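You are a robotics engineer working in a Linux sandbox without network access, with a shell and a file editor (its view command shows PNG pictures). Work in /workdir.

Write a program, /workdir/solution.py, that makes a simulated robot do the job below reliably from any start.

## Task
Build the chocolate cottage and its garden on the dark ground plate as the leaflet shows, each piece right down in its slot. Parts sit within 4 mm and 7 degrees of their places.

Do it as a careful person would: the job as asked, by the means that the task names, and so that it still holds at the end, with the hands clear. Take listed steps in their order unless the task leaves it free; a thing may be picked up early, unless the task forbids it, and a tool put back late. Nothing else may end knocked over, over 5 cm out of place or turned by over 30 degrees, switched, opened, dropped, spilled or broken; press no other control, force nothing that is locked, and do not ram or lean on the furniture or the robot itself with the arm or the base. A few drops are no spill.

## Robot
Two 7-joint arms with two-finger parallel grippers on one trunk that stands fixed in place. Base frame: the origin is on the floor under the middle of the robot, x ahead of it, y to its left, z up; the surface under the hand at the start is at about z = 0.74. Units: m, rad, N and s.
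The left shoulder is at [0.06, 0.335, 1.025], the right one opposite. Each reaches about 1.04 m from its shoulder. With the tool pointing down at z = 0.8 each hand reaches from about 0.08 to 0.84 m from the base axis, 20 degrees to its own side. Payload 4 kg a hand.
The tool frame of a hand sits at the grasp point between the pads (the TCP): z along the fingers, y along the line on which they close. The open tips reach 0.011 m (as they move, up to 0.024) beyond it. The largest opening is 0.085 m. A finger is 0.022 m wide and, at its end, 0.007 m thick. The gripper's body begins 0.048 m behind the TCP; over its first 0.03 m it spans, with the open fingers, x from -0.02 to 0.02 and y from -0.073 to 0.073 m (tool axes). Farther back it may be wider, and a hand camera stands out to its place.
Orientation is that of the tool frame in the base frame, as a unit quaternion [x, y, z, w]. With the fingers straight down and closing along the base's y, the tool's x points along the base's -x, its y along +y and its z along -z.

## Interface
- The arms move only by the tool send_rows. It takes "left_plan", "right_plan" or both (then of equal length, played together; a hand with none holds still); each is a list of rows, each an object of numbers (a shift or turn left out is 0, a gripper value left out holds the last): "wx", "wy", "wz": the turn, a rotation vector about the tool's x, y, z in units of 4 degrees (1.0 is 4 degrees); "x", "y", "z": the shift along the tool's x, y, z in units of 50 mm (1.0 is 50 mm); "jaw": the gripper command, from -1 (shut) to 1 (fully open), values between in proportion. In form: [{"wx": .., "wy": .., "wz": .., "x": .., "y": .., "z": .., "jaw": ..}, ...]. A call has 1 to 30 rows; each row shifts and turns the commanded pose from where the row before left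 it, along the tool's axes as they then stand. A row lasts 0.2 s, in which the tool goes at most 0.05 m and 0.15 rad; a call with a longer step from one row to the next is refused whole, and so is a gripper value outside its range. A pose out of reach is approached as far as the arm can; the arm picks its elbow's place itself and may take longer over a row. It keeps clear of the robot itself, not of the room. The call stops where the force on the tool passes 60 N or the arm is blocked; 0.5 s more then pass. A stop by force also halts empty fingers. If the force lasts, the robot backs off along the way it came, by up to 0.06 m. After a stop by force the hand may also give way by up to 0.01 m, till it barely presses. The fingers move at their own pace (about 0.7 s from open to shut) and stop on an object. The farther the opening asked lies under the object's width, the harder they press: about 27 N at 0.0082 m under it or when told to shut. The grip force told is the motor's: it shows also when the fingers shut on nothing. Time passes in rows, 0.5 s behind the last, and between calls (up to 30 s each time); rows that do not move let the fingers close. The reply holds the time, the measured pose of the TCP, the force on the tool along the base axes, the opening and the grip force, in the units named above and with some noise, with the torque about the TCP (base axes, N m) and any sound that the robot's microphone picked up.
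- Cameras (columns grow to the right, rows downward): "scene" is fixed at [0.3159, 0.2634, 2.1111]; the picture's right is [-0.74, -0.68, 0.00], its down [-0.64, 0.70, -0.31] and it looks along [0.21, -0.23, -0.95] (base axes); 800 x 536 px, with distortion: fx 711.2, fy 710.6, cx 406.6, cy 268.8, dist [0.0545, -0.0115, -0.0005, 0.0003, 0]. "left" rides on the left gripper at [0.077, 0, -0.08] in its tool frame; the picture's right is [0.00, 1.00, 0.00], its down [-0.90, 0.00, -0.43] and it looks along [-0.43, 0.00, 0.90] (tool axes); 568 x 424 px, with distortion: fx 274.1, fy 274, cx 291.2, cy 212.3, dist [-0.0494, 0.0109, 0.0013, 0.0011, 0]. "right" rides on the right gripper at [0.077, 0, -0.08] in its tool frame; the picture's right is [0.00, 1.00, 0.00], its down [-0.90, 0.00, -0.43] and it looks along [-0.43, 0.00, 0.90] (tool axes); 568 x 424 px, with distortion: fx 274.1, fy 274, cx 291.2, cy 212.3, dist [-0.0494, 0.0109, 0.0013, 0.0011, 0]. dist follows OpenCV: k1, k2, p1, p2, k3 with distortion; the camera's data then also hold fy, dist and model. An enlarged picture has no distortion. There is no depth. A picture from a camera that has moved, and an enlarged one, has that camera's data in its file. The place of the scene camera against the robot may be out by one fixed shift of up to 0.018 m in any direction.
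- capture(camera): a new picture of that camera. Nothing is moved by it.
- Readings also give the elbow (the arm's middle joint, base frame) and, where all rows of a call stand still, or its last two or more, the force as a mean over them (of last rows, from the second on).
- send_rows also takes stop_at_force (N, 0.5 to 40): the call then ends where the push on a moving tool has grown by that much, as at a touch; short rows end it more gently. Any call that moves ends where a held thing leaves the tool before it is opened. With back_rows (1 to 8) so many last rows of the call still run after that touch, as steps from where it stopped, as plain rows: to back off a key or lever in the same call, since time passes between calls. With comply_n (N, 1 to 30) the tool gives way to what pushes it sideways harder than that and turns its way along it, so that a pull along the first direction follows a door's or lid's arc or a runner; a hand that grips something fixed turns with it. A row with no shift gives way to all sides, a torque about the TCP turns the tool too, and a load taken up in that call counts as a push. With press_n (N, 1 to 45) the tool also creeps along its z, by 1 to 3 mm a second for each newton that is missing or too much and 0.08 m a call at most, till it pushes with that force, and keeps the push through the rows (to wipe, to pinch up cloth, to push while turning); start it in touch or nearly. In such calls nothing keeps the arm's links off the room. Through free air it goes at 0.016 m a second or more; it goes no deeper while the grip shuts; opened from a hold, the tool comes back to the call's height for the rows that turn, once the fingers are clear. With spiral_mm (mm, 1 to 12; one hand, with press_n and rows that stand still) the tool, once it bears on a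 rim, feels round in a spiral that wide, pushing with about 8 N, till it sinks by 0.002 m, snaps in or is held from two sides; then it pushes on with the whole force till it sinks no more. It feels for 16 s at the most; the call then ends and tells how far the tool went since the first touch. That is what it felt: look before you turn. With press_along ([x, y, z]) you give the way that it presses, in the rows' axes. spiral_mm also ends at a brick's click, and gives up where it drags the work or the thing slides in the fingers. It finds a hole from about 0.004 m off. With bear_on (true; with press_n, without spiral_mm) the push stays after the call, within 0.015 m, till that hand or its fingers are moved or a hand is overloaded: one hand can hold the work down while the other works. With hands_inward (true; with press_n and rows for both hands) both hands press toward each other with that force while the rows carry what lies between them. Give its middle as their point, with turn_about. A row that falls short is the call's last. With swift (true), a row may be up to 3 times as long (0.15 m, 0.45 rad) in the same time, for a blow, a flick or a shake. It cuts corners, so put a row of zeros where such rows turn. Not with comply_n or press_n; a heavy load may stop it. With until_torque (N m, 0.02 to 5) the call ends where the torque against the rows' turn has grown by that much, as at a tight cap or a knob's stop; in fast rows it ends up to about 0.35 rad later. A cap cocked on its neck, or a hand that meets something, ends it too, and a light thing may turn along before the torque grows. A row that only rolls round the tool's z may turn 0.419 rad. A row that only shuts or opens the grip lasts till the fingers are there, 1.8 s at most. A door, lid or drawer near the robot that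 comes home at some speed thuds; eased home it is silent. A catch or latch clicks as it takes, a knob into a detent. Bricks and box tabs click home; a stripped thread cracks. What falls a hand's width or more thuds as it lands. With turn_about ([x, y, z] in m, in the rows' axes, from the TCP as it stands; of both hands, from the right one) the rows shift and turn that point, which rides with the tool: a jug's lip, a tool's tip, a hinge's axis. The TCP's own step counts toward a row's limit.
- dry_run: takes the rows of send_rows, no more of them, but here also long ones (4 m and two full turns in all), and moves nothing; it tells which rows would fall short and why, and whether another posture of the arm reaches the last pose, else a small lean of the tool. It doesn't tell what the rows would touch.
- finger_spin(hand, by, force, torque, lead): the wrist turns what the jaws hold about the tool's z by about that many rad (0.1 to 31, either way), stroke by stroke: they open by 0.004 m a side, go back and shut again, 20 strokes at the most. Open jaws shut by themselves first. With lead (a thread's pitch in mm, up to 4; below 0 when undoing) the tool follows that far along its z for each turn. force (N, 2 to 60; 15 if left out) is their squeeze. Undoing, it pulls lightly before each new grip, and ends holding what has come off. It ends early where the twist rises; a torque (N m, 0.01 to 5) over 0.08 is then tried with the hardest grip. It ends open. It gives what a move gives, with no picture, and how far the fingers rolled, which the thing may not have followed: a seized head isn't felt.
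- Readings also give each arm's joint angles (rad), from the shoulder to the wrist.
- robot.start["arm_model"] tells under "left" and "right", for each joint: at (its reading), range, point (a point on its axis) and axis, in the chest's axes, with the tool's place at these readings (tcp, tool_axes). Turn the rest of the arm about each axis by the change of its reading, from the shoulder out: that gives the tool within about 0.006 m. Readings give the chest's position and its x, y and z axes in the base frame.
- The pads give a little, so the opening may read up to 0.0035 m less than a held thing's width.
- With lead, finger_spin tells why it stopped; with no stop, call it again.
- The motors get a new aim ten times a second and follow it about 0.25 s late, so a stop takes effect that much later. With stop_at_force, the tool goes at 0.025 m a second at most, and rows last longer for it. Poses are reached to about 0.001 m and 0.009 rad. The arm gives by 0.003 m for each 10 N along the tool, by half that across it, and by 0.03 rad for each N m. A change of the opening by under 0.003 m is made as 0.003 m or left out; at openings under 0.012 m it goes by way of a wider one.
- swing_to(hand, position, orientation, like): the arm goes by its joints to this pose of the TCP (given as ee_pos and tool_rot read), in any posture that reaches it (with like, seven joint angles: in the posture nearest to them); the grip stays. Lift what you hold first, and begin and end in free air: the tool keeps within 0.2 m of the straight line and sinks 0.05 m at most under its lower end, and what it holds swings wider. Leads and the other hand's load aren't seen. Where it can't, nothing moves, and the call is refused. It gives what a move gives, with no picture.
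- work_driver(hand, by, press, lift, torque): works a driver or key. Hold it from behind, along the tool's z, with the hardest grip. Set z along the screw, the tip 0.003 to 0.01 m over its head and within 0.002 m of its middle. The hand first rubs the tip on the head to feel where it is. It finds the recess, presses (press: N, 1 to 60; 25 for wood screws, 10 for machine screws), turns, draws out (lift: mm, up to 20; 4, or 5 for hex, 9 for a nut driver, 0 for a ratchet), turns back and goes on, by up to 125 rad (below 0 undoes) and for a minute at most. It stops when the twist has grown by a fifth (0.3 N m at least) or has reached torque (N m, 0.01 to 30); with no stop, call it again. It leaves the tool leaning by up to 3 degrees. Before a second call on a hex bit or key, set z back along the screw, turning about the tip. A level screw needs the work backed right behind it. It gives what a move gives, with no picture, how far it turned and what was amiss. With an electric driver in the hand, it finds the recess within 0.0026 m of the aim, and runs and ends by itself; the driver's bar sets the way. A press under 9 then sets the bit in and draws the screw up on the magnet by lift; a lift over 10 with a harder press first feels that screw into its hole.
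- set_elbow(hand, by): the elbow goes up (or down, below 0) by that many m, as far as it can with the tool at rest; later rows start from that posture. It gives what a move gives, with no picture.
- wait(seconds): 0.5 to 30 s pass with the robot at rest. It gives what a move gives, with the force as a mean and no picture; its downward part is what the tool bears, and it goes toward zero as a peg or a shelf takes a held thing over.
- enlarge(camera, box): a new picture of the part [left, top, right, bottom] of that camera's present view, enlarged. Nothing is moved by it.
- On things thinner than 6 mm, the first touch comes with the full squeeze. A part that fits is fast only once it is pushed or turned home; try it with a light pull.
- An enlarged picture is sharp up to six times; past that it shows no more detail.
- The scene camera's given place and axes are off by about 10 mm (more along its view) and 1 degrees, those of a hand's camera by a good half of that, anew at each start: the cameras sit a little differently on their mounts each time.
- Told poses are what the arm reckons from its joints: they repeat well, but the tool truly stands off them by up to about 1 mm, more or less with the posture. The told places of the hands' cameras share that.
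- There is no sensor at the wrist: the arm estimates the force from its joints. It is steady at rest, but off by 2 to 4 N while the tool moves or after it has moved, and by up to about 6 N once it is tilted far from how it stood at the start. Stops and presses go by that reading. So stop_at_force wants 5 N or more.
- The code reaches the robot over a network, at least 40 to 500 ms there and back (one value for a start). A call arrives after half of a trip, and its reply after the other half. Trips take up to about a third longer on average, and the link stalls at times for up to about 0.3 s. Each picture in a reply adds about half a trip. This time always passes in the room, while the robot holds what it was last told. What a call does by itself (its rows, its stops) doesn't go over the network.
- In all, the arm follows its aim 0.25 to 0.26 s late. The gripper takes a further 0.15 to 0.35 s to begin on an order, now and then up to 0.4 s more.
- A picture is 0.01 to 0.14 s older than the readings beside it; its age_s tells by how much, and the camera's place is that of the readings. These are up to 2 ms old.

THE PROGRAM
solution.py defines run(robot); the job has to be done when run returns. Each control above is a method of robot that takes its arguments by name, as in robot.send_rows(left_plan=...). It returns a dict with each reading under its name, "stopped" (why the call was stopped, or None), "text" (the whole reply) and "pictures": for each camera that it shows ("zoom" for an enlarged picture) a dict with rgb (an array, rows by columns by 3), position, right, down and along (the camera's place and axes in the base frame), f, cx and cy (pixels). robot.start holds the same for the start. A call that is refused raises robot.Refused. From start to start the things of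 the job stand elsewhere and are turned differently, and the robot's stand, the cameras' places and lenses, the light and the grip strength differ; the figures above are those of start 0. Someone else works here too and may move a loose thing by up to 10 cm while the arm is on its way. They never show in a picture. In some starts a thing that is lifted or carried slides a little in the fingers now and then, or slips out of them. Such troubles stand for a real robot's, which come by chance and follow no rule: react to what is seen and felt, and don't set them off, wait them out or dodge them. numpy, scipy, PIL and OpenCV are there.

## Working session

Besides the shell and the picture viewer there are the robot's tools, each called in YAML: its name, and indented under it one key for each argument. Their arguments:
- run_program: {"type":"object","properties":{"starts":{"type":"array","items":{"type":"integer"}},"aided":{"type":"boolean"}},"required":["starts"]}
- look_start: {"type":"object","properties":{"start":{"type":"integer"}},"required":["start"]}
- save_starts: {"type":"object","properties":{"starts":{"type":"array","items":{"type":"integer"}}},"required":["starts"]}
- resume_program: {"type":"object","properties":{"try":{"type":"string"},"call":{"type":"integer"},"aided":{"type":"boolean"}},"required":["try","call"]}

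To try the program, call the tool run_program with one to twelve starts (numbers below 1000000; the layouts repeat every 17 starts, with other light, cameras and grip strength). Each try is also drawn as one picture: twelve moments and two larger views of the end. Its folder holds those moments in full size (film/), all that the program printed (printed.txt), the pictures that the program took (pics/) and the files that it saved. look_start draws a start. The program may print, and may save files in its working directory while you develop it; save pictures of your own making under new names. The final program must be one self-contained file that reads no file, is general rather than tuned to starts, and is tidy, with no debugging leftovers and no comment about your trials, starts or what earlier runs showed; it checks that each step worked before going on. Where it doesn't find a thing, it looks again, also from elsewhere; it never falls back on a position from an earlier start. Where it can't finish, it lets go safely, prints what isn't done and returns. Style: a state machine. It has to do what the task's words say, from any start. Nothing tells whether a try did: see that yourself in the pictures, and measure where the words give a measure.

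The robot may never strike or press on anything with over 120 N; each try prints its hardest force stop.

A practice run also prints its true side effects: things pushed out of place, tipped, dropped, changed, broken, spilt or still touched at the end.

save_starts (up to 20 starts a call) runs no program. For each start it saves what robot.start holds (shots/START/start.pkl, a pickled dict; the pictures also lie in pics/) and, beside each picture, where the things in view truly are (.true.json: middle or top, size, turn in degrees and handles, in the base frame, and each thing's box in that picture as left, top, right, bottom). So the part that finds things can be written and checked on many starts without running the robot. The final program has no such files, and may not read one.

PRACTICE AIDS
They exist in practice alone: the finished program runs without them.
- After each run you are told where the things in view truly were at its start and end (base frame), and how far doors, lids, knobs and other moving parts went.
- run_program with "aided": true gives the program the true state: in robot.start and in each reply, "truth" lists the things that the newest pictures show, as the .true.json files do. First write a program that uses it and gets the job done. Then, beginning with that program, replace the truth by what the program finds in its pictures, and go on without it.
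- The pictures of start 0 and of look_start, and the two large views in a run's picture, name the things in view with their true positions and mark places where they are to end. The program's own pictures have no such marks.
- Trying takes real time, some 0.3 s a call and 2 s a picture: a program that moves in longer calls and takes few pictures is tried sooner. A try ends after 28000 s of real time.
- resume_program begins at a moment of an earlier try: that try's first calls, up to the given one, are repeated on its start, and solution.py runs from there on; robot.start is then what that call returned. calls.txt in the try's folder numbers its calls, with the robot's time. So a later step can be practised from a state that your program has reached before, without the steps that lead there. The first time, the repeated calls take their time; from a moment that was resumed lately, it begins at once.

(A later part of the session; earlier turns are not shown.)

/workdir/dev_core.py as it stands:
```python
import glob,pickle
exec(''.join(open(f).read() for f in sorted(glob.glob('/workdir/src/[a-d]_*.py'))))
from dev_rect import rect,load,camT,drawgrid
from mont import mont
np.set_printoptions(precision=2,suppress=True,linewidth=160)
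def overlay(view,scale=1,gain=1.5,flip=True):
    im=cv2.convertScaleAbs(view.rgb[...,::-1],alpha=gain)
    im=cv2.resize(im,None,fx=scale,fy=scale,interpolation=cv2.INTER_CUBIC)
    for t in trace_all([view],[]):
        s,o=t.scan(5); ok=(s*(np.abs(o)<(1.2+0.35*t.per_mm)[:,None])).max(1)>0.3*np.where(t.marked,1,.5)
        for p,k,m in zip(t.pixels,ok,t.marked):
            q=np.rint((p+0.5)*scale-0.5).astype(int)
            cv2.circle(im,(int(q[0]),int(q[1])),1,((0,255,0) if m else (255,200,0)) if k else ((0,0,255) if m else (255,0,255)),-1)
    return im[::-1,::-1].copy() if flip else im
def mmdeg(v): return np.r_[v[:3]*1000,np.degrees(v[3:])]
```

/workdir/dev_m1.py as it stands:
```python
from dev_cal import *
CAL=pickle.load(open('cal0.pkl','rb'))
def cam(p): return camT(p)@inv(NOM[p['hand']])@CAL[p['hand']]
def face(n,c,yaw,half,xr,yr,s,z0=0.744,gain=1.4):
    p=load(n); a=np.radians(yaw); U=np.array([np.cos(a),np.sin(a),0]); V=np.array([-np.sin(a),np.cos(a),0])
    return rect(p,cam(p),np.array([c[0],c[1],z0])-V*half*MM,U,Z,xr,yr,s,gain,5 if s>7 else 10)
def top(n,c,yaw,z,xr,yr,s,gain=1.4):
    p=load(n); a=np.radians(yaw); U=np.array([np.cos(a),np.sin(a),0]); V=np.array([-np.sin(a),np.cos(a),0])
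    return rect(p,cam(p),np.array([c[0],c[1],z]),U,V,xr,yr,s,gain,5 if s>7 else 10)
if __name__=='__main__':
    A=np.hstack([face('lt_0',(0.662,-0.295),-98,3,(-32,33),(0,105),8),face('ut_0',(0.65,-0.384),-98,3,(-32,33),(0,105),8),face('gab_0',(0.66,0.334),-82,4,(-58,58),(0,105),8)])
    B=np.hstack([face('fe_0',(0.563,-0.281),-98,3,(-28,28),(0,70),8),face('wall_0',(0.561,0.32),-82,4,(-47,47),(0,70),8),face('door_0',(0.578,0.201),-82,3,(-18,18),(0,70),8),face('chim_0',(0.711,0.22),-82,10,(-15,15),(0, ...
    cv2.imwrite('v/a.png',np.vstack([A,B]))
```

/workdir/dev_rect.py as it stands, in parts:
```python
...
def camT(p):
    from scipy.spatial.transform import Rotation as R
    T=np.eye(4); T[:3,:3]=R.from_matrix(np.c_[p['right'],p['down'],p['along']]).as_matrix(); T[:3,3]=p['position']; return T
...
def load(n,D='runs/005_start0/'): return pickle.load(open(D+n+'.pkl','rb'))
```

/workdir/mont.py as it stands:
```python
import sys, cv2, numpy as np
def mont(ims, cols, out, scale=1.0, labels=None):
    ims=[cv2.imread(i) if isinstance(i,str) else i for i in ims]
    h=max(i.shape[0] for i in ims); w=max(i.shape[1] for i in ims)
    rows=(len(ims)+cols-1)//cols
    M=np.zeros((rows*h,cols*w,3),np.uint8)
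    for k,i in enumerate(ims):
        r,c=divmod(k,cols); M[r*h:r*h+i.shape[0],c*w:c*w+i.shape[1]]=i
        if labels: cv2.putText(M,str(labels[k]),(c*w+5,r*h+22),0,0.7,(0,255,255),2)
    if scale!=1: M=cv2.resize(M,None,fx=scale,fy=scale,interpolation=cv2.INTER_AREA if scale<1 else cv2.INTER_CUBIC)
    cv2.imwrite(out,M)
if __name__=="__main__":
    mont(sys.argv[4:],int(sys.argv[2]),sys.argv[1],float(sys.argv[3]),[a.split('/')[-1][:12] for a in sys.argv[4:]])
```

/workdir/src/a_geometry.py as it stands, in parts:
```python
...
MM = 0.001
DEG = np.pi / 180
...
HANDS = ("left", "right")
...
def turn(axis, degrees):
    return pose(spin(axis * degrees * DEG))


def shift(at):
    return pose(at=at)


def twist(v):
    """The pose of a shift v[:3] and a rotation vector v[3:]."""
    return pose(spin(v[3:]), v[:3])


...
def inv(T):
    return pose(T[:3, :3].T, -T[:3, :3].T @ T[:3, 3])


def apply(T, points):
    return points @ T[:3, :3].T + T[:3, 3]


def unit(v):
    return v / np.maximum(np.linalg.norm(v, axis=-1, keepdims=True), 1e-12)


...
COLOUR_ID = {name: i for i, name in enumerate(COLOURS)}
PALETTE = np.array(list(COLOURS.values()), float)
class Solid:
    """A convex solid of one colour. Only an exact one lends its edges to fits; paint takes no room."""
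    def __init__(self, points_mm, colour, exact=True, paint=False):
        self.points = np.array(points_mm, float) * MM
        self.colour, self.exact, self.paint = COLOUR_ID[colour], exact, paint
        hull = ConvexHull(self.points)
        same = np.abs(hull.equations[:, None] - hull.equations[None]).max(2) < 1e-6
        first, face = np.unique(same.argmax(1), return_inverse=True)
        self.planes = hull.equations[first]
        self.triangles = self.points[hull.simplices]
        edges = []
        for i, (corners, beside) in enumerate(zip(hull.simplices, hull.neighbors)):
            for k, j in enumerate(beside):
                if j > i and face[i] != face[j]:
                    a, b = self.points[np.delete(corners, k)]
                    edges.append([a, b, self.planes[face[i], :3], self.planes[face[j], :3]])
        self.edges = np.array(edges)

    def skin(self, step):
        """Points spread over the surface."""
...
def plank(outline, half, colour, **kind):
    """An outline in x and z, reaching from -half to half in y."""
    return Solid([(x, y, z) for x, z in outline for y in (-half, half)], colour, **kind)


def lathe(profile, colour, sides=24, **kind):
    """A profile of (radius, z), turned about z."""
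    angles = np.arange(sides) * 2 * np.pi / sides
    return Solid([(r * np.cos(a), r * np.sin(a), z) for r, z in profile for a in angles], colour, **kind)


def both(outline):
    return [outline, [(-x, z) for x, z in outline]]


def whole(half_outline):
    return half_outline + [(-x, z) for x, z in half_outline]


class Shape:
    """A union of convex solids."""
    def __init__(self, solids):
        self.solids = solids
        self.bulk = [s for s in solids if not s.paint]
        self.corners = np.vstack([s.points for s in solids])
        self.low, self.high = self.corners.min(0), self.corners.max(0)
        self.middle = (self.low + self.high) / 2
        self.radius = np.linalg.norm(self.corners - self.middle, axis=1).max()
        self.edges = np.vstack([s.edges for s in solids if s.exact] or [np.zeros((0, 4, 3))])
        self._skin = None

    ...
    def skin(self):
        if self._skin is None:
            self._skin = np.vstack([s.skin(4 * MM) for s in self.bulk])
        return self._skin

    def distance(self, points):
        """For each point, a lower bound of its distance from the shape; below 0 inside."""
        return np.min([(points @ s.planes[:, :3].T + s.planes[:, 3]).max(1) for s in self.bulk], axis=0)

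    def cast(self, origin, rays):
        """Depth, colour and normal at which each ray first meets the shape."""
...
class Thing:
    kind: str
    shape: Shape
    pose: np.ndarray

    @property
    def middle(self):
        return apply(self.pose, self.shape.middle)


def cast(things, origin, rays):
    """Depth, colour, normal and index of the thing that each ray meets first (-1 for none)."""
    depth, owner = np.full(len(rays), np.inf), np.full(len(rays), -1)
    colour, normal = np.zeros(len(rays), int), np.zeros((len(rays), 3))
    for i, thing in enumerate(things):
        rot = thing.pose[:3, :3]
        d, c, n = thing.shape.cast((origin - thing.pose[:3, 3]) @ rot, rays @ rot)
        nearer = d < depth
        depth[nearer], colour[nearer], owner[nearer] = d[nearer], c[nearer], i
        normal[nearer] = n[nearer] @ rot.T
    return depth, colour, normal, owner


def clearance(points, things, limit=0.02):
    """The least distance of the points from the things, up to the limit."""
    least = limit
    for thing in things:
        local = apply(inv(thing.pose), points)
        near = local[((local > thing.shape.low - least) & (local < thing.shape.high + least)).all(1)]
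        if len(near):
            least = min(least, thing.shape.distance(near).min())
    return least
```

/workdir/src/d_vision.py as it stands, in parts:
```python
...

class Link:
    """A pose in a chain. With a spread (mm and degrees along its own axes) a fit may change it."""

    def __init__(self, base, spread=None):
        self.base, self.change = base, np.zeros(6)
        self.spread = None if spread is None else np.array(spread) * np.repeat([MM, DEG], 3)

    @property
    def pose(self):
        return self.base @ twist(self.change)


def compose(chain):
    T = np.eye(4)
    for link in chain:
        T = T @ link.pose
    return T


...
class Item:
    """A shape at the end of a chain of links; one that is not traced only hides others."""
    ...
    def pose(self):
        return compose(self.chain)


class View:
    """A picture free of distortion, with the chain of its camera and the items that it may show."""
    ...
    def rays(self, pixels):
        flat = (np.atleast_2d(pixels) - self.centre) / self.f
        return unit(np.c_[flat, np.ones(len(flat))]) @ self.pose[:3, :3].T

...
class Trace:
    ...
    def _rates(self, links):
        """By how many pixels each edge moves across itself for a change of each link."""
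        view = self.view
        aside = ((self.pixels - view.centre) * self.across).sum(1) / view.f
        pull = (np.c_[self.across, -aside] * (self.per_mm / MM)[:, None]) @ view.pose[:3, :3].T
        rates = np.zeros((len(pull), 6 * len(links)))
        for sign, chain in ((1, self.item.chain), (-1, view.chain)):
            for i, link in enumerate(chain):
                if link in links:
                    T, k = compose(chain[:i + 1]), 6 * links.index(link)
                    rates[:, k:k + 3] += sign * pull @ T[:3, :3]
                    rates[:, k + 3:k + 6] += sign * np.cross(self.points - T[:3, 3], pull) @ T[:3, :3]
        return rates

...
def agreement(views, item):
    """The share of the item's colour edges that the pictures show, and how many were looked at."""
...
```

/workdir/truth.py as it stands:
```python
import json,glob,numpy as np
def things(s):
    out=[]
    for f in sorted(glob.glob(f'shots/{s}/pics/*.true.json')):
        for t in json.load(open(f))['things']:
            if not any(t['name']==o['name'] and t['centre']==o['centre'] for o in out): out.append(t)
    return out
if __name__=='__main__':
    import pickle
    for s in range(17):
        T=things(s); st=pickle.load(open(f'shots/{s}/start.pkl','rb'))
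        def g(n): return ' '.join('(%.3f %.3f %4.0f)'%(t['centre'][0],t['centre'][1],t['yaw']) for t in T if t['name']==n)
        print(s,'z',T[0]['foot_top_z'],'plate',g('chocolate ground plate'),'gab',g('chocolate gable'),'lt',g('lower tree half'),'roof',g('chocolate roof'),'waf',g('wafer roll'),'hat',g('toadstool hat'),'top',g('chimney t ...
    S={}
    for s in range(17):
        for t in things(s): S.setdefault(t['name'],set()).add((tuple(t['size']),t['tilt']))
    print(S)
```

View /workdir/v/a.png

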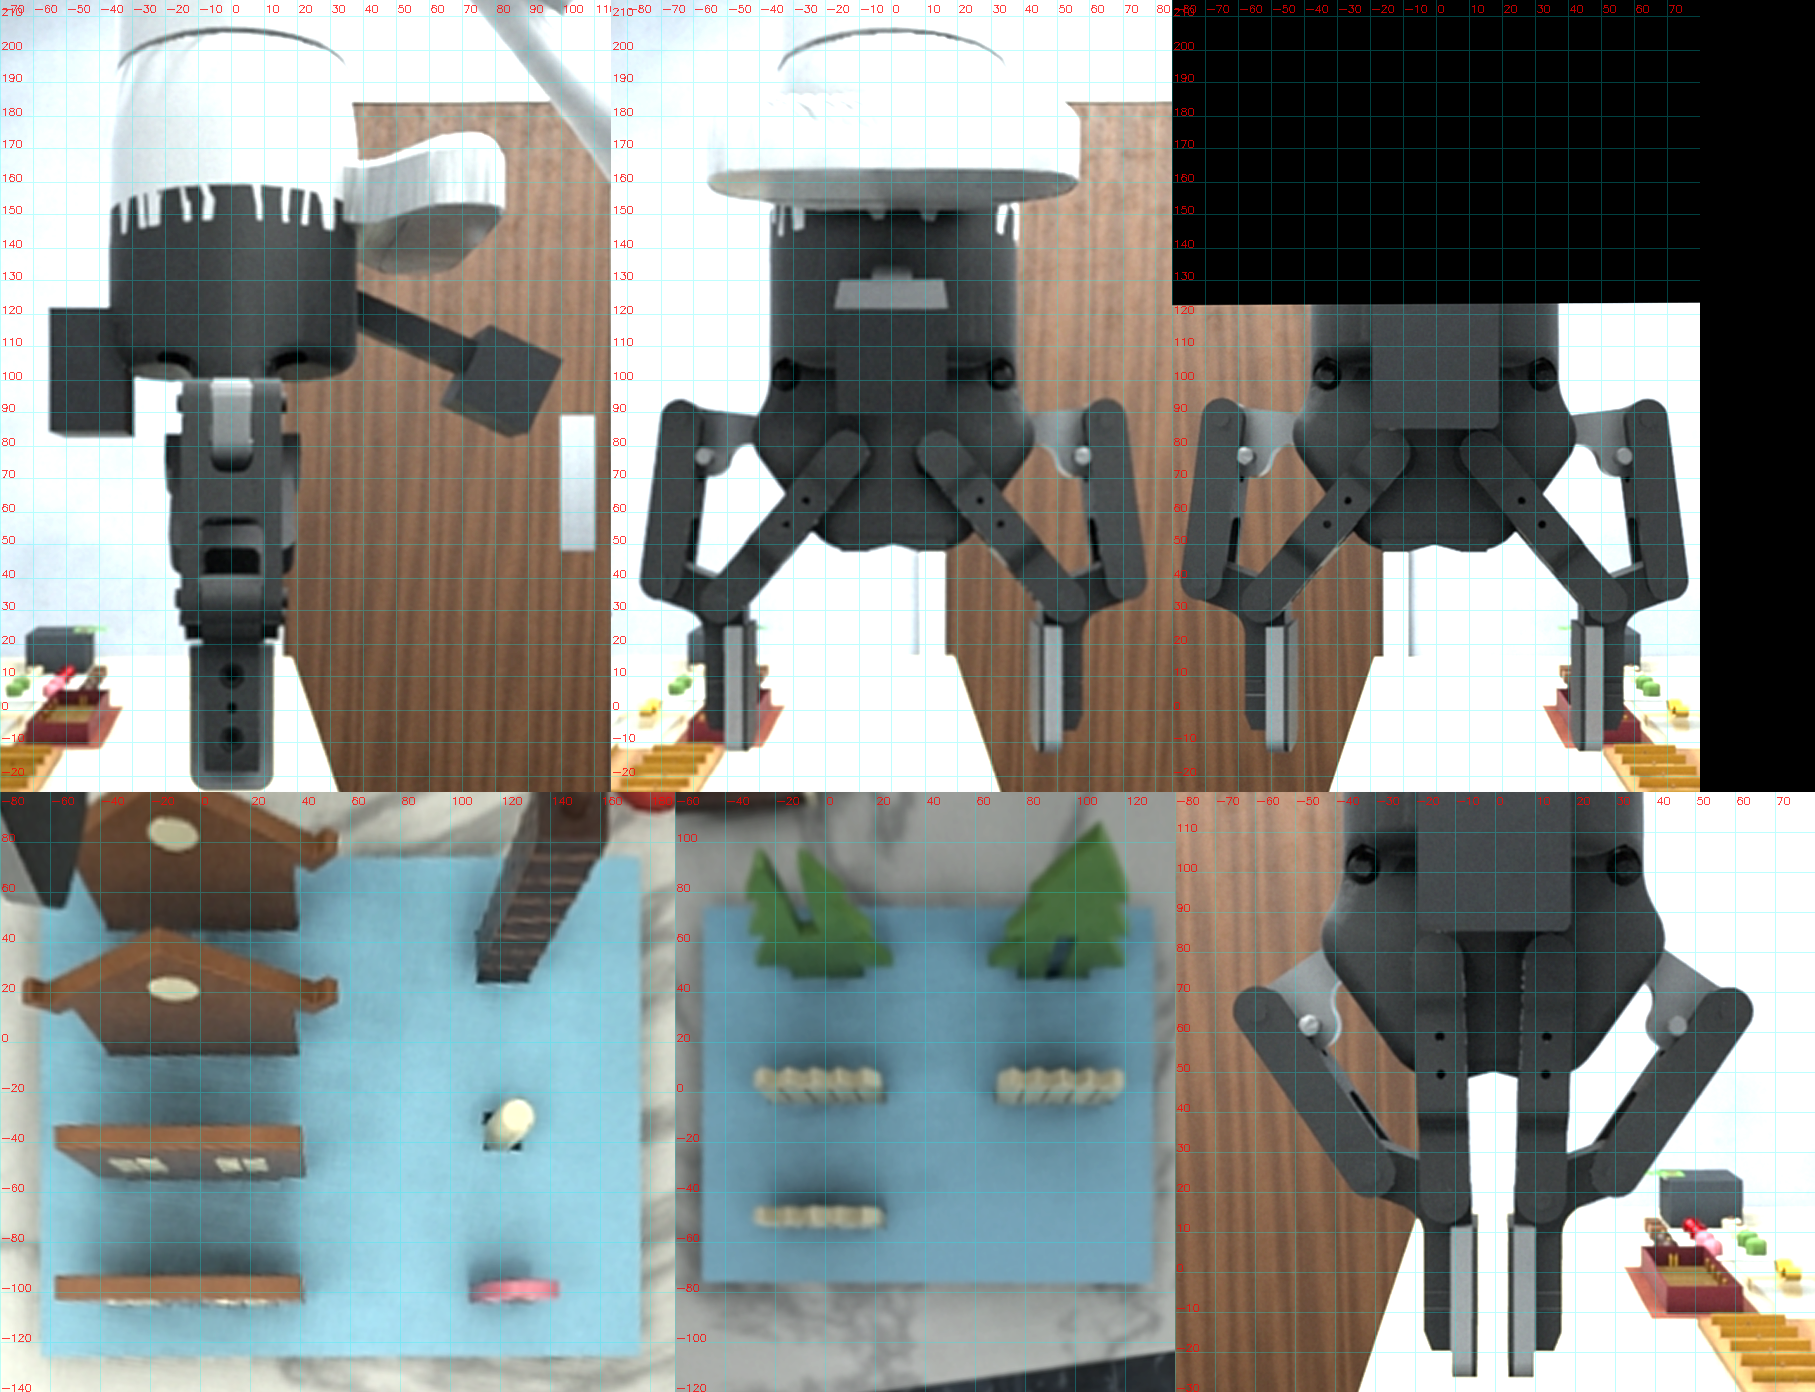

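```bash
cd /workdir; cat > src/b_parts.py <<'E'


# ---------------------------------------------------------------- the kit (mm; z up from each part's foot)

def standing(x, y, z, degrees=0):
    return shift(np.array([x, y, z]) * MM) @ turn(Z, degrees)


def paint(outline, half, colour="cream"):
    return plank(outline, half + 0.2, colour, paint=True)


def rectangle(x0, x1, z0, z1):
    return [(x0, z0), (x1, z0), (x1, z1), (x0, z1)]


def arc(radius, z, angles):
    return [(radius * np.cos(a * DEG), z + radius * np.sin(a * DEG)) for a in angles]


def foot(half_width, half, top, colour, left=None):
    """The bevelled lower end of a part, which goes into a slot."""
    left = -half_width if left is None else left
    return Solid(list(product((left, half_width), (-half, half), (BEVEL[1], top)))
                 + list(product((left + BEVEL[0], half_width - BEVEL[0]), (BEVEL[0] - half, half - BEVEL[0]), (0,))),
                 colour)


def planks(outlines, half, colour):
    return [plank(outline, half, colour) for outline in outlines]


def gable_shape():
    eaves = both([(38, 54.3), (44.7, 48.7), (53.7, 59.4), (49.6, 62.9), (45.6, 58.1)])
    return Shape([foot(38, 4, 20, "milk"), plank(whole([(38, 20), (38, 64.4), (0, 96.3)]), 4, "milk")]
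                 + planks([[(x, z) for x, z in e[:2] + e[4:]] + [(e[0][0], 64.4)] for e in eaves], 4, "milk")
                 + planks([e[1:] for e in eaves], 4, "milk") + [paint(arc(8, 71.3, range(0, 360, 15)), 4)])


def wall_shape():
    panes = [p for x in (9.8, 19.3) for z in (27, 37.7) for p in both(rectangle(x, x + 8.2, z, z + 9.3))]
    return Shape([foot(30, 4, 20, "milk"), plank(rectangle(-41, 41, 9.6, 63), 4, "milk")] + [paint(p, 4) for p in panes])


def door_shape():
    return Shape([foot(13, 3, 20, "pink"), plank([(-13, 20), (13, 20)] + arc(13, 39, range(0, 181, 15)), 3, "pink"),
                  paint(whole([(0, 33), (5, 39), (0, 45)]), 3)])


def chimney_shape():
    courses = [box((-10.3, 10.3), (-10.3, 10.3), (z - 0.5, z + 0.5), "milk", paint=True) for z in range(22, 95, 12)]
    return Shape([foot(10, 10, 101.5, "dark"), lathe([(4, 101), (4, 109), (2.6, 111.5)], "dark")] + courses)


def tree_shape(slit, top):
    """A tree half with a slit from below or from above."""
    tiers = [[(27.2, 18), (14.5, 44)], [(22, 44), (9.7, 68)]]
    if slit == "below":
        solids = [foot(14, 3, 18, "green", left=3.4), foot(-3.4, 3, 18, "green", left=-14)]
        outlines = both(tiers[0] + [(3.4, 44), (3.4, 18)]) + [whole(tiers[1]), whole([(15.7, 68), (0, top)])]
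    else:
        solids = [foot(14, 3, 18, "green")]
        outlines = ([whole(tiers[0])] + both(tiers[1] + [(3.4, 68), (3.4, 44)])
                    + both([(15.7, 68), (6.6, top), (4.9, top), (3.4, 68)]))
    return Shape(solids + planks(outlines, 3, "green"))


def fence_shape():
    pickets = [[(x - 4.6, 20), (x + 4.6, 20), (x + 4.6, 30.5), (x, 37), (x - 4.6, 30.5)] for x in 9.2 * np.arange(-2, 3)]
    joints = [paint(rectangle(x - 0.5, x + 0.5, 10, 30), 3, "milk") for x in 9.2 * np.arange(-1.5, 2)]
    return Shape([foot(23, 3, 20, "cream")] + planks(pickets, 3, "cream") + joints)


def roof_shape():
    """It lies on its ribs; x points to the iced edge."""
    return Shape([box((-28.5, 26), (-57.5, 57.5), (10, 17), "dark"), box((26, 29), (-58, 58), (10, 17.5), "cream")]
                 + [box((x - 2, x + 2), (-40, 40), (0, 10), "dark", exact=False) for x in (-14, 14)])


def slotted(solids, slots, top):
    return Shape(solids + [box((x - w / 2 - 0.25, x + w / 2 + 0.25), (y - d / 2 - 0.25, y + d / 2 + 0.25),
                               (top - 1, top + 0.02), "slot", paint=True) for x, y, w, d in slots])


BEVEL = (1.2, 3.0)
PLATE_TOP, SLOT_FLOOR, RACK_FLOOR = 17, 8, 4
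PLATE_SLOTS = [(5, 68, 76, 8), (5, -24, 76, 8), (-29, 22, 8, 60), (39, 22, 8, 60), (5, -34.5, 26, 6), (77, 40, 20, 20),
               (94, -28, 14, 14), (-86, 25, 28, 6), (-86, 25, 6, 28), (-90, -74, 46, 6), (-40, -74, 46, 6), (50, -74, 46, 6)]
SHAPES = {
    "plate": slotted([box((-132, 132), (-102, 102), (0, 5), "gold", exact=False),
                      box((-120, 120), (-90, 90), (5, PLATE_TOP), "dark")], PLATE_SLOTS, PLATE_TOP),
    "house rack": Shape([box((-120, 120), (-100, 100), (0, 12), "blue")]),
    "garden rack": Shape([box((-90, 90), (-75, 75), (0, 12), "blue")]),
    "gable": gable_shape(), "side wall": wall_shape(), "door": door_shape(), "chimney": chimney_shape(),
    "roof": roof_shape(), "fence": fence_shape(),
    "lower tree half": tree_shape("above", 87), "upper tree half": tree_shape("below", 101),
    "stalk": Shape([lathe([(5.6, 0), (7, 3), (7, 30), (5.4, 33)], "cream")]),
    "chimney top": Shape([lathe([(9, 0), (8, 15)], "cream"), lathe([(9.2, 15), (9.2, 18.5)], "cream"),
                          lathe([(4.5, 18), (4.5, 18.52)], "slot", paint=True)]),
    "hat": Shape([lathe([(18, 0), (18.5, 7), (16, 13), (10, 17.5), (3, 19.2)], "red")]),
    "wafer roll": Shape([lathe([(5.5, -55), (5.5, 55)], "wafer")])}
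RACKS = {
    "house rack": [("gable", -55, 25), ("gable", -55, 75), ("side wall", -55, -75), ("side wall", -55, -25),
                   ("chimney", 65, 60), ("stalk", 65, -10), ("door", 65, -75)],
    "garden rack": [("lower tree half", -40, 50), ("upper tree half", 50, 50),
                    ("fence", -40, -50), ("fence", -40, 0), ("fence", 50, 0)]}
LOOSE = ["roof", "roof", "wafer roll", "hat", "chimney top"]


# ---------------------------------------------------------------- the hand (mm, in the tool frame)

FULL_OPENING = 85.3 * MM
WRIST_BACK = 0.3094


def tip_reach(opening):
    """How far the fingertips stand beyond the TCP at this opening."""
    return np.sqrt(0.0575 ** 2 - (opening / 2 - 0.0057) ** 2) - 0.033


def rod(a, b, radius, half, side):
    """A link of a finger between two (y, z) joints."""
    ring = [(radius * np.cos(t), radius * np.sin(t)) for t in np.arange(8) * np.pi / 4]
    return Solid([(x, side * (y + dy), z + dz) for x in (-half, half) for y, z in (a, b) for dy, dz in ring],
                 "black", exact=False)


def pad_solids(opening):
    w, tip = opening / MM / 2, tip_reach(opening) / MM
    outline = [(11, -37.5), (11, -2.5), (10.3, -0.7), (8.5, 0)]
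    return [Solid([(x, side * y, tip + z) for x, z in whole(outline) for y in (w, w + 7.5)], "black") for side in (1, -1)]


def hand_solids(opening, margin):
    """The hand at this opening; all but the fingers is grown by the margin (mm)."""
    w, tip, m = opening / MM / 2, tip_reach(opening) / MM, margin
    driver = (1 - opening / FULL_OPENING) * 0.8
    knuckle = (30.6 + 34 * np.cos(driver), -86 + 34 * np.sin(driver))
    solids = []
    for side in (1, -1):
        solids += [box((-11, 11), (side * w, side * (w + 7.5)), (tip - 37.5, tip), "black", exact=False),
                   box((-8, 8), (side * (w + 7), side * (w + 13.5)), (tip - 44, tip - 5.5), "black", exact=False),
                   rod((w + 7.5, tip - 45), (w + 26, tip - 51), 7.5, 14, side),
                   rod((w + 26, tip - 51), knuckle, 8 + m / 2, 14 + m / 2, side),
                   rod((w + 7.5, tip - 45), (13.2, -77.5), 7, 19.5, side)]
    palm = [(x, s * y, z) for x in (-20, 20) for s in (1, -1) for y, z in ((20, -48 + m / 2), (43, -80), (43, -100))]
    camera = [(x, y, z) for y in (-15 - 2 * m, 15 + 2 * m)
              for x, z in ((62 - m, -93 + m), (87, -82 + 2 * m), (101 + 2 * m, -105), (79, -118 - m), (35, -127), (35, -112))]
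    return solids + [
        Solid(palm, "black", exact=False), Solid(camera, "black", exact=False),
        box((-55 - m, -30), (-17 - m, 17 + m), (-122, -83 + m), "black", exact=False),
        lathe([(39 + m, -99 + m), (39 + m, -150)], "black", 12, exact=False),
        lathe([(39 + m, -150), (48 + m, -260)], "robot", 12, exact=False),
        box((30, 78 + m), (-47 - m, 47 + m), (-175, -141 + m), "robot", exact=False)]


HAND_SHAPES = {}


def hand_shape(opening, margin=4):
    key = round(opening / MM), margin
    if key not in HAND_SHAPES:
        HAND_SHAPES[key] = Shape(hand_solids(key[0] * MM, margin))
    return HAND_SHAPES[key]
E
cat > src/c_arm.py <<'E'


# ---------------------------------------------------------------- the arms' kinematics

class Kinematics:
    """One arm, from the model in the start reading."""

    def __init__(self, hand, start):
        model = start["arm_model"][hand]
        chest = pose(np.array(start["chest axes"]).T, start["chest position"])
        self.side = SIDE[hand]
        self.at, self.limits = np.array(model["at"]), np.array(model["range"])
        self.points, self.axes = apply(chest, np.array(model["point"])), unit(np.array(model["axis"]) @ chest[:3, :3].T)
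        self.tool = chest @ pose(Rotation.from_matrix(np.array(model["tool_axes"]).T).as_matrix(), model["tcp"])
        self.shoulder = self.points[1]
        self.span = np.linalg.norm(np.diff(self.points[[1, 3, 5]], axis=0), axis=1).sum()
        self.cross = np.array([np.cross(np.eye(3), a) for a in self.axes])

    def forward(self, q):
        """Tool poses, joint points and joint axes for a batch of postures."""
        q = np.atleast_2d(q) - self.at
        rot, offset = np.tile(np.eye(3), (len(q), 1, 1)), np.zeros((len(q), 3))
        points, axes = [], []
        for K, point, axis, angle in zip(self.cross, self.points, self.axes, q.T[:, :, None, None]):
            points.append(rot @ point + offset)
            axes.append(rot @ axis)
            rot = rot @ (np.eye(3) + np.sin(angle) * K + (1 - np.cos(angle)) * (K @ K))
            offset = points[-1] - rot @ point
        tools = np.tile(np.eye(4), (len(q), 1, 1))
        tools[:, :3, :3], tools[:, :3, 3] = rot @ self.tool[:3, :3], rot @ self.tool[:3, 3] + offset
        return tools, np.stack(points, 1), np.stack(axes, 1)

    def spare_reach(self, tools):
        """By how much the wrist stays inside the arm's span at these tool poses."""
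        wrists = tools[..., :3, 3] - WRIST_BACK * tools[..., :3, 2]
        return self.span - np.linalg.norm(wrists - self.shoulder, axis=-1)

    def solve(self, target, seeds, rounds=30):
        """The postures, one from each seed that gets there, with the tool at the target."""
        q = np.array(np.atleast_2d(seeds), float)
        for _ in range(rounds):
            tools, points, axes = self.forward(q)
            error = np.c_[target[:3, 3] - tools[:, :3, 3],
                          0.3 * Rotation.from_matrix(target[:3, :3] @ tools[:, :3, :3].transpose(0, 2, 1)).as_rotvec()]
            there = np.linalg.norm(error, axis=1) < 0.5 * MM
            if there.all():
                break
            J = np.concatenate([np.cross(axes, tools[:, None, :3, 3] - points), 0.3 * axes], axis=2)
            step = (J @ np.linalg.solve(J.transpose(0, 2, 1) @ J + 1e-4 * np.eye(6), error[:, :, None]))[..., 0]
            q += step / np.maximum(1, np.abs(step).max(1, keepdims=True) / 0.5)
        return q[there]

    def strain(self, q):
        """How awkward each posture is; infinite at a joint's end or with the elbow low."""
        q = np.atleast_2d(q)
        room = np.minimum(q - self.limits[:, 0], self.limits[:, 1] - q)
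        elbow = self.forward(q)[1][:, 3] - self.shoulder
        cost = (np.maximum(0.6 - room, 0) ** 2).sum(1) * 4 + np.maximum(0.55 - np.abs(q[:, 5]), 0) ** 2 * 12
        cost += 0.3 * (q[:, 5] < 0) + 4 * np.maximum(0.04 - self.side * elbow[:, 1], 0) + 3 * np.maximum(0.2 - elbow[:, 2], 0)
        return np.where((room.min(1) > 0.13) & (elbow[:, 2] > 0.02), cost, np.inf)

    def postures(self, path):
        """Postures at the path's first pose from which the arm can follow it, the easiest first, with their strain."""
        seeds = [(self.side * out, 0.7, self.side * swivel, 1.3, roll, bend, wrist)
                 for out, swivel in ((0.3, 0), (0, -0.6), (-0.3, -1.2))
                 for roll, bend in ((0.4, 1.1), (-2.6, -1.1)) for wrist in (-2, 0, 2)]
        if self.side < 0:
            seeds = [(a, b, -c - 0.0, d, e, f, g) for a, b, c, d, e, f, g in seeds]
        found = []
        starts = (self.solve(path[0], seeds) + np.pi) % (2 * np.pi) - np.pi
        starts = starts[np.unique(np.round(starts / 0.15), axis=0, return_index=True)[1]] if len(starts) else starts
        for q in starts[np.argsort(self.strain(starts))][:6] if len(starts) else ():
            track = [q]
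            for target in path[1:]:
                track += list(self.solve(target, track[-1]))
            strain = self.strain(np.array(track)).max()
            if len(track) == len(path) and np.isfinite(strain):
                found.append((strain, np.array(track)))
        return sorted(found, key=lambda entry: entry[0])

    def bones(self, q):
        """Points along the arm from the shoulder to the hand."""
        tools, points, _ = self.forward(q)
        joints = np.concatenate([points[:, [1, 3, 5]], (tools[:, :3, 3] - 0.13 * tools[:, :3, 2])[:, None]], axis=1)
        share = np.linspace(0, 1, 7)[:, None, None, None]
        return (joints[:, :-1] * (1 - share) + joints[:, 1:] * share).transpose(1, 2, 0, 3).reshape(len(tools), -1, 3)
E
python3 - <<'E'
from dev_core import *
import time
st=pickle.load(open('shots/0/start.pkl','rb'))
DOWN=turn(Y,180)
for h,q,p in [('left',[0.775, 0.614, 0.204, 1.524, 0.003, 0.595, 2.859],[ 0.5874,-0.022,0.9208]),('left',[-0.288, 1.094, 0.12, 0.906, -0.857, 1.274, -1.257],[0.7537,0.3571,0.8504]),('right',[1.058, 0.248, 1.761, 1.852, 2.894, -1.34, 0.766],[ 0.35,-0.45,1.05])]:
    K=Kinematics(h,st); print(K.span,(K.forward(q)[0][0,:3,3]-p)*1000)
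for h in HANDS:
    K=Kinematics(h,st)
    for q in ([0,0.7,0,1.3,0,1.1,0],[0.3,0.7,0,1.3,0,1.1,0],[0,0.7,-0.6,1.3,0,1.1,0],[0,0.7,0,1.3,0.5,1.1,0]):
        T,P,_=K.forward(q); print(h,q,P[0,3],T[0,:3,3],T[0,:3,0])
E
```

```text
0.735163748235155 [-0.74 -0.26  0.28]
0.735163748235155 [0.21 0.49 0.54]
0.7352431667920953 [ 0.11 -0.27 -0.44]
left [0, 0.7, 0, 1.3, 0, 1.1, 0] [0.33 0.34 1.35] [0.63 0.33 0.91] [1.   0.   0.04]
left [0.3, 0.7, 0, 1.3, 0, 1.1, 0] [0.32 0.26 1.35] [0.6  0.16 0.91] [ 0.95 -0.3   0.04]
left [0, 0.7, -0.6, 1.3, 0, 1.1, 0] [0.33 0.34 1.35] [0.56 0.04 0.97] [ 0.9  -0.42  0.12]
left [0, 0.7, 0, 1.3, 0.5, 1.1, 0] [0.33 0.34 1.35] [0.64 0.46 0.94] [ 0.98 -0.22 -0.01]
right [0, 0.7, 0, 1.3, 0, 1.1, 0] [ 0.33 -0.34  1.35] [ 0.63 -0.33  0.91] [1.   0.   0.04]
right [0.3, 0.7, 0, 1.3, 0, 1.1, 0] [ 0.32 -0.25  1.35] [ 0.6  -0.16  0.91] [0.95 0.3  0.04]
right [0, 0.7, -0.6, 1.3, 0, 1.1, 0] [ 0.33 -0.34  1.35] [ 0.56 -0.04  0.97] [0.9  0.42 0.12]
right [0, 0.7, 0, 1.3, 0.5, 1.1, 0] [ 0.33 -0.34  1.35] [ 0.64 -0.46  0.94] [ 0.98  0.22 -0.01]
```

```bash
cd /workdir; python3 - <<'E'
import re
s=open('src/c_arm.py').read()
s=s.replace('''        seeds = [(self.side * out, 0.7, self.side * swivel, 1.3, roll, bend, wrist)
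''','''        seeds = [(out, 0.7, swivel, 1.3, roll, bend, wrist)
''').replace('''        if self.side < 0:
            seeds = [(a, b, -c - 0.0, d, e, f, g) for a, b, c, d, e, f, g in seeds]
''','')
s=s.replace('''        joints = np.concatenate([points[:, [1, 3, 5]], (tools[:, :3, 3] - 0.13 * tools[:, :3, 2])[:, None]], axis=1)
''','''        joints = np.concatenate([points[:, [1, 3, 5]], tools[:, None, :3, 3]], axis=1)
''').replace("from the shoulder to the hand","from the shoulder to the TCP")
open('src/c_arm.py','w').write(s)
s=open('src/a_geometry.py').read()
s=s.replace('''    kind: str
    shape: Shape
    pose: np.ndarray

''','''    """A shape at a pose; with a parent, that pose rides on the parent's."""
    kind: str
    shape: Shape
    local: np.ndarray
    parent: "Thing" = None

    @property
    def pose(self):
        return self.local if self.parent is None else self.parent.pose @ self.local

    def put(self, T, parent=None):
        self.local, self.parent = (T if parent is None else inv(parent.pose) @ T), parent

''')
s=s.replace('''        rot = thing.pose[:3, :3]
        d, c, n = thing.shape.cast((origin - thing.pose[:3, 3]) @ rot, rays @ rot)
''','''        T = thing.pose
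        rot = T[:3, :3]
        d, c, n = thing.shape.cast((origin - T[:3, 3]) @ rot, rays @ rot)
''')
s=s[:s.index('def clearance(')]+'''def clearance(movers, things, limit=0.01):
    """The least distance between any of the movers and any of the things, up to the limit."""
    least = limit
    for one, other in product(movers, things):
        for a, b in ((one, other), (other, one)):
            T = inv(b.pose) @ a.pose
            low, high = b.shape.low - least, b.shape.high + least
            frame = apply(T, a.shape.frame)
            if (frame.min(0) > high).any() or (frame.max(0) < low).any():
                break
            if a.shape.radius < 0.25:
                points = apply(T, a.shape.skin)
                points = points[((points > low) & (points < high)).all(1)]
                least = min(least, b.shape.distance(points, least).min(initial=least))
    return least
'''
s=s.replace('''    def distance(self, points):
        """For each point, a lower bound of its distance from the shape; below 0 inside."""
        return np.min([(points @ s.planes[:, :3].T + s.planes[:, 3]).max(1) for s in self.bulk], axis=0)
''','''    def distance(self, points, limit):
        """For each point, a lower bound of its distance from the shape (below 0 inside), up to the limit."""
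        out = np.full(len(points), limit)
        for s in self.bulk if len(points) else ():
            near = ((points > s.low - abs(limit)) & (points < s.high + abs(limit))).all(1)
            if near.any():
                out[near] = np.minimum(out[near], (points[near] @ s.planes[:, :3].T + s.planes[:, 3]).max(1))
        return out
''')
s=s.replace('''        hull = ConvexHull(self.points)
''','''        self.low, self.high = self.points.min(0), self.points.max(0)
        hull = ConvexHull(self.points)
''')
s=s.replace('''        self.middle = (self.low + self.high) / 2
''','''        self.middle = (self.low + self.high) / 2
        self.frame = np.array(list(product(*zip(self.low, self.high))))
''')
s=s.replace('''            self._skin = np.vstack([s.skin(4 * MM) for s in self.bulk])''','''            self._skin = np.vstack([s.skin(np.clip(np.linalg.norm(s.high - s.low) / 12, 3 * MM, 12 * MM))
                                    for s in self.bulk])''')
open('src/a_geometry.py','w').write(s)
s=open('src/d_vision.py').read()
s=s[:s.index('class Link:')]+'''class Link:
    """A pose in a chain. Once freed, a fit may shift it along and turn it about the axes of its pivot."""

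    def __init__(self, base):
        self.base, self.change, self.pivot, self.spread = base, np.zeros(6), np.eye(4), None

    def free(self, spread, pivot=np.eye(4)):
        """The spread is in mm and degrees."""
        self.base, self.change, self.pivot = self.pose, np.zeros(6), pivot
        self.spread = np.array(spread) * np.repeat([MM, DEG], 3)
        return self

    @property
    def pose(self):
        return self.base @ self.pivot @ twist(self.change) @ inv(self.pivot) if self.change.any() else self.base


'''+s[s.index('def compose('):]
s=s.replace("T, k = compose(chain[:i + 1]), 6 * links.index(link)","T, k = compose(chain[:i + 1]) @ link.pivot, 6 * links.index(link)")
open('src/d_vision.py','w').write(s)
E
cat > src/d_vision2.py <<'E'


# ---------------------------------------------------------------- finding things by their colours

def colour_classes(view):
    """For each pixel the nearest colour of the palette, judged against the bright grey of the table."""
    rgb = cv2.GaussianBlur(view.rgb, (0, 0), 0.9) + 4
    level = rgb.mean(2)
    grey = (np.ptp(rgb, axis=2) < 0.2 * level) & (level > 0.6 * np.percentile(level, 97))
    white = np.median(rgb[grey], axis=0) if grey.sum() > 200 else np.full(3, np.percentile(level, 97))

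    def features(c):
        return np.stack([np.log(c[..., 0] / c[..., 1]), np.log(c[..., 2] / c[..., 1]), np.log(c.mean(-1))], -1)

    seen, known = features(rgb / white), features((PALETTE + 4) / (PALETTE[0] + 4))
    known[COLOUR_ID["robot"]] = known[COLOUR_ID["slot"]] = 9
    tolerance = 0.035 + 0.17 * np.hypot(known[:, 0], known[:, 1])
    spread = np.c_[tolerance, tolerance, np.full(len(known), 0.3)]
    return np.argmin([(((seen - k) / s) ** 2).sum(2) + np.log(s).sum() for k, s in zip(known[:-1], spread)], axis=0)


def draw(view, things, shrink=1):
    """The things' colours as the view would show them, -1 elsewhere."""
    canvas = np.full(tuple(view.size[::-1] // shrink), -1, np.int16)
    to_camera, patches = inv(view.pose), []
    for thing in things:
        T = to_camera @ thing.pose
        for s in thing.shape.bulk:
            local = apply(T, s.points)
            if local[:, 2].min() > 0.01:
                pixels = (view.f * local[:, :2] / local[:, 2:] + view.centre) / shrink
                patches.append((apply(thing.pose, s.points)[:, 2].max(), s.colour, np.clip(pixels, -4000, 4000)))
    for _, colour, pixels in sorted(patches, key=lambda patch: patch[0]):
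        cv2.fillConvexPoly(canvas, cv2.convexHull(np.rint(pixels * 4).astype(np.int32)), colour, cv2.LINE_8, 2)
    return canvas


def on_level(view, pixel, z):
    eye, ray = view.pose[:3, 3], view.rays(np.array(pixel, float))[0]
    return eye + ray * (z - eye[2]) / min(ray[2], -0.05)


def guesses(view, shape, rests, headings, hidden, level):
    """Poses at which the shape, lying in one of its rests, covers a blob of its colours; with that cover."""
    colours = list({s.colour for s in shape.bulk})
    classes = view.classes
    if COLOUR_ID["dark"] in colours:
        classes = np.where(np.isin(classes, (COLOUR_ID["milk"], COLOUR_ID["black"])), COLOUR_ID["dark"], classes)
    main = max(shape.bulk, key=lambda s: np.prod(s.high - s.low)).colour
    wanted = np.isin(classes, [c for c in colours if c == main or c != COLOUR_ID["cream"]]) & ~hidden
    wanted = cv2.morphologyEx(wanted.astype(np.uint8), cv2.MORPH_OPEN, np.ones((2, 2), np.uint8))
    count, labels, stats, centres = cv2.connectedComponentsWithStats(wanted)
    shrink = 2 if shape.radius > 0.05 else 1
    small = (slice(0, view.size[1] // shrink * shrink, shrink), slice(0, view.size[0] // shrink * shrink, shrink))
    classes, shown, found = classes[small], ~hidden[small], []
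    for blob in np.argsort(-stats[1:, 4])[:12] + 1:
        spot = on_level(view, centres[blob], level)
        if not within(spot, BENCH):
            continue
        contour = max(cv2.findContours((labels == blob).astype(np.uint8), cv2.RETR_EXTERNAL, cv2.CHAIN_APPROX_SIMPLE)[0], key=len)
        area = cv2.fillConvexPoly(np.zeros(labels.shape, np.uint8), cv2.convexHull(contour), 1)[small].astype(bool) & shown
        if area.sum() < 12:
            continue
        target = np.argwhere(area).mean(0)[::-1] * shrink
        for rest in rests:
            for heading in headings:
                T = turn(Z, heading) @ rest
                T = shift((spot - apply(T, shape.middle)) * (1, 1, 0) + Z * level) @ T
                for _ in range(2):
                    cover = (draw(view, [Thing("", shape, T)], shrink) >= 0) & shown
                    if not 0.3 < area.sum() / max(cover.sum(), 1) < 2.5:
                        break
                    centre = np.argwhere(cover).mean(0)[::-1] * shrink
                    T = shift(on_level(view, target, level) - on_level(view, centre, level)) @ T
                else:
                    drawn = draw(view, [Thing("", shape, T)], shrink)
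                    cover = (drawn >= 0) & shown
                    alike = ((cover & area).sum() + (cover & (drawn == classes)).sum()) / 2
                    found.append((alike / (cover | area).sum(), T))
    return sorted(found, key=lambda entry: -entry[0])


def within(point, bounds):
    return all(low <= v <= high for v, (low, high) in zip(point, bounds))


BENCH = ((0.42, 1.08), (-0.72, 0.72))
E
cat > dev_find.py <<'E'
from dev_core import *
from truth import things
import sys,time
ims=[]
for s in (0,1,5,7,9,12):
    st=pickle.load(open(f'shots/{s}/start.pkl','rb'))
    for h in HANDS:
        p=st['pictures'][h]; v=View(p,[Link(camT(p))]); c=colour_classes(v)
        if (h=='left')==(s in(0,5,9)): ims+=[v.rgb[::-1,::-1,::-1].astype(np.uint8).copy(),PALETTE[c][::-1,::-1,::-1].astype(np.uint8).copy()]
mont(ims,4,'v/a.png',0.8)
E
python3 dev_find.py
```

```text
(no output)
```

View /workdir/v/a.png

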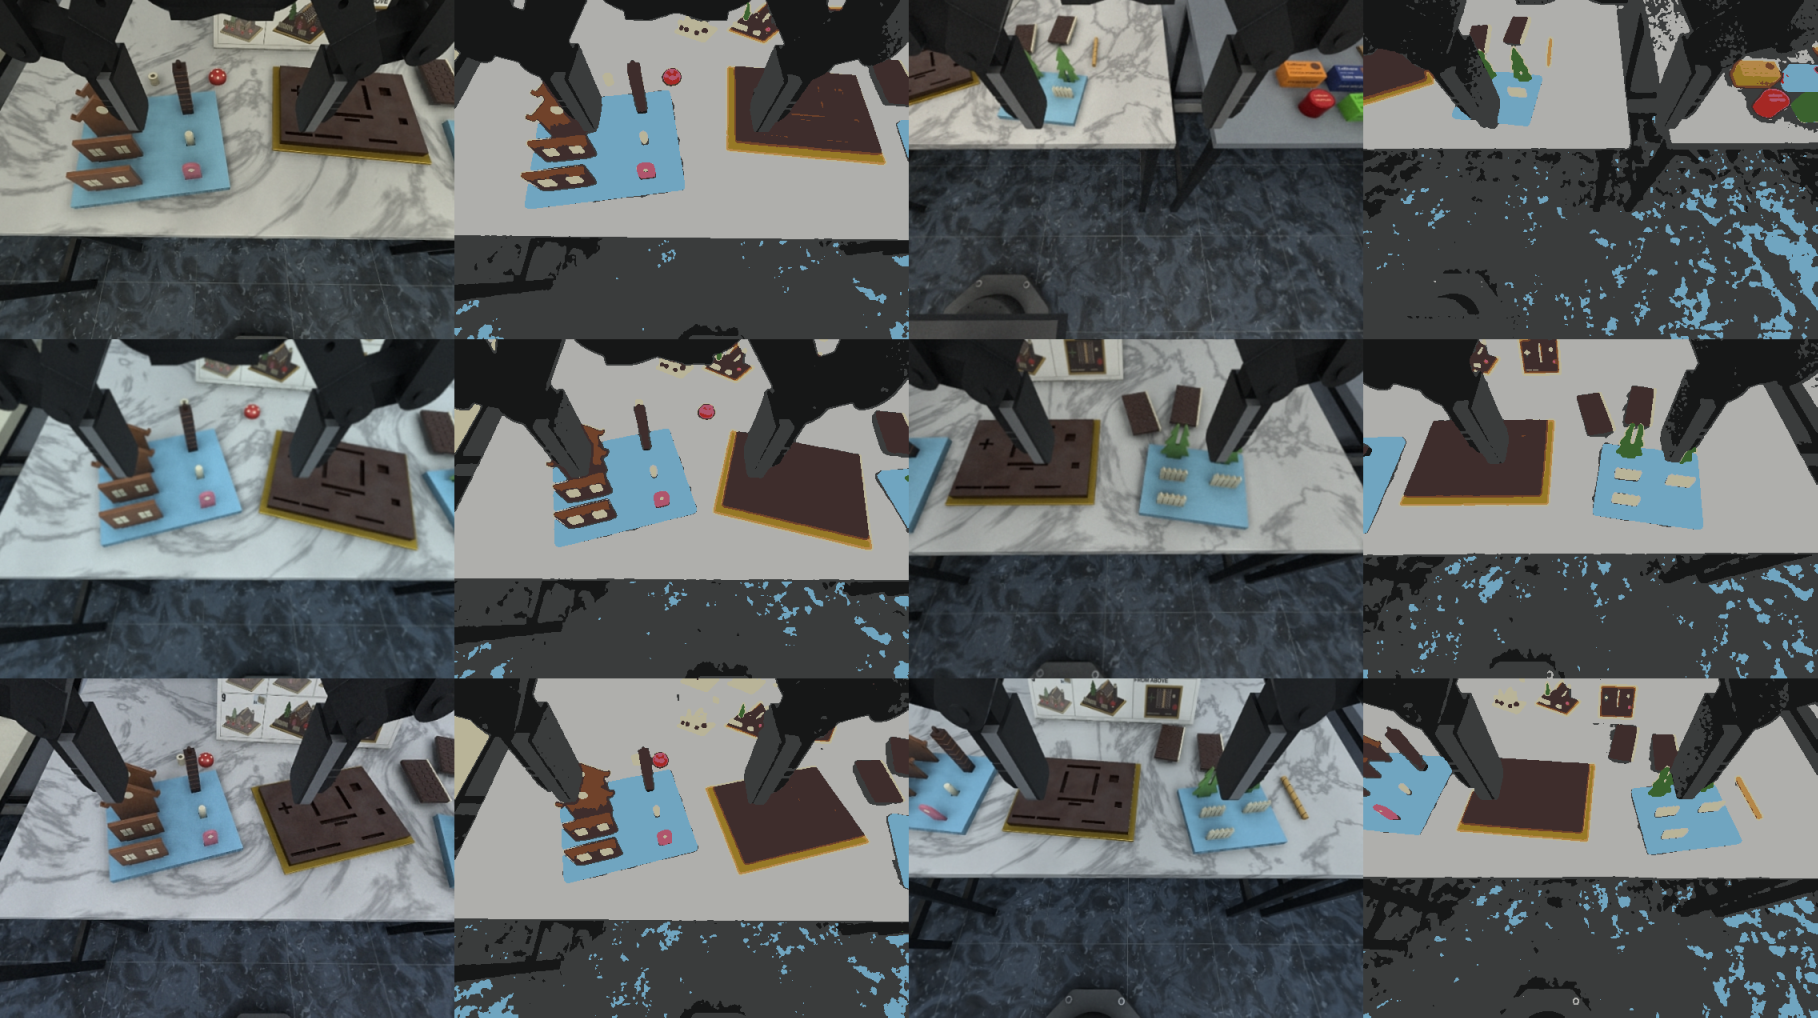

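```bash
cd /workdir; cat > dev_pad.py <<'E'
from dev_m1 import *
ims=[]
for n in ('g0z','lrack_0'):
    p=load(n); h=p['hand']; it=Item(Shape(pad_solids(0.0853)),[]); 
    M=Link(CAL[h]); v=View(p,[M],[it]); o=overlay(v,3,2.5,False); ims.append(np.hstack([o[-420:,:450],o[-420:,-450:]]))
    fit([v],[M.free([1,1,1,.01,.01,.01])]); print(mmdeg(M.change),agreement([v],it)); o=overlay(v,3,2.5,False); ims.append(np.hstack([o[-420:,:450],o[-420:,-450:]]))
mont(ims,2,'v/a.png')
E
python3 dev_pad.py
```

```text
[ 0.6  -0.5   0.11  0.   -0.   -0.  ] (0.9130434782608695, 69)
[ 0.33 -1.4  -0.04  0.    0.   -0.  ] (1.0, 83)
```

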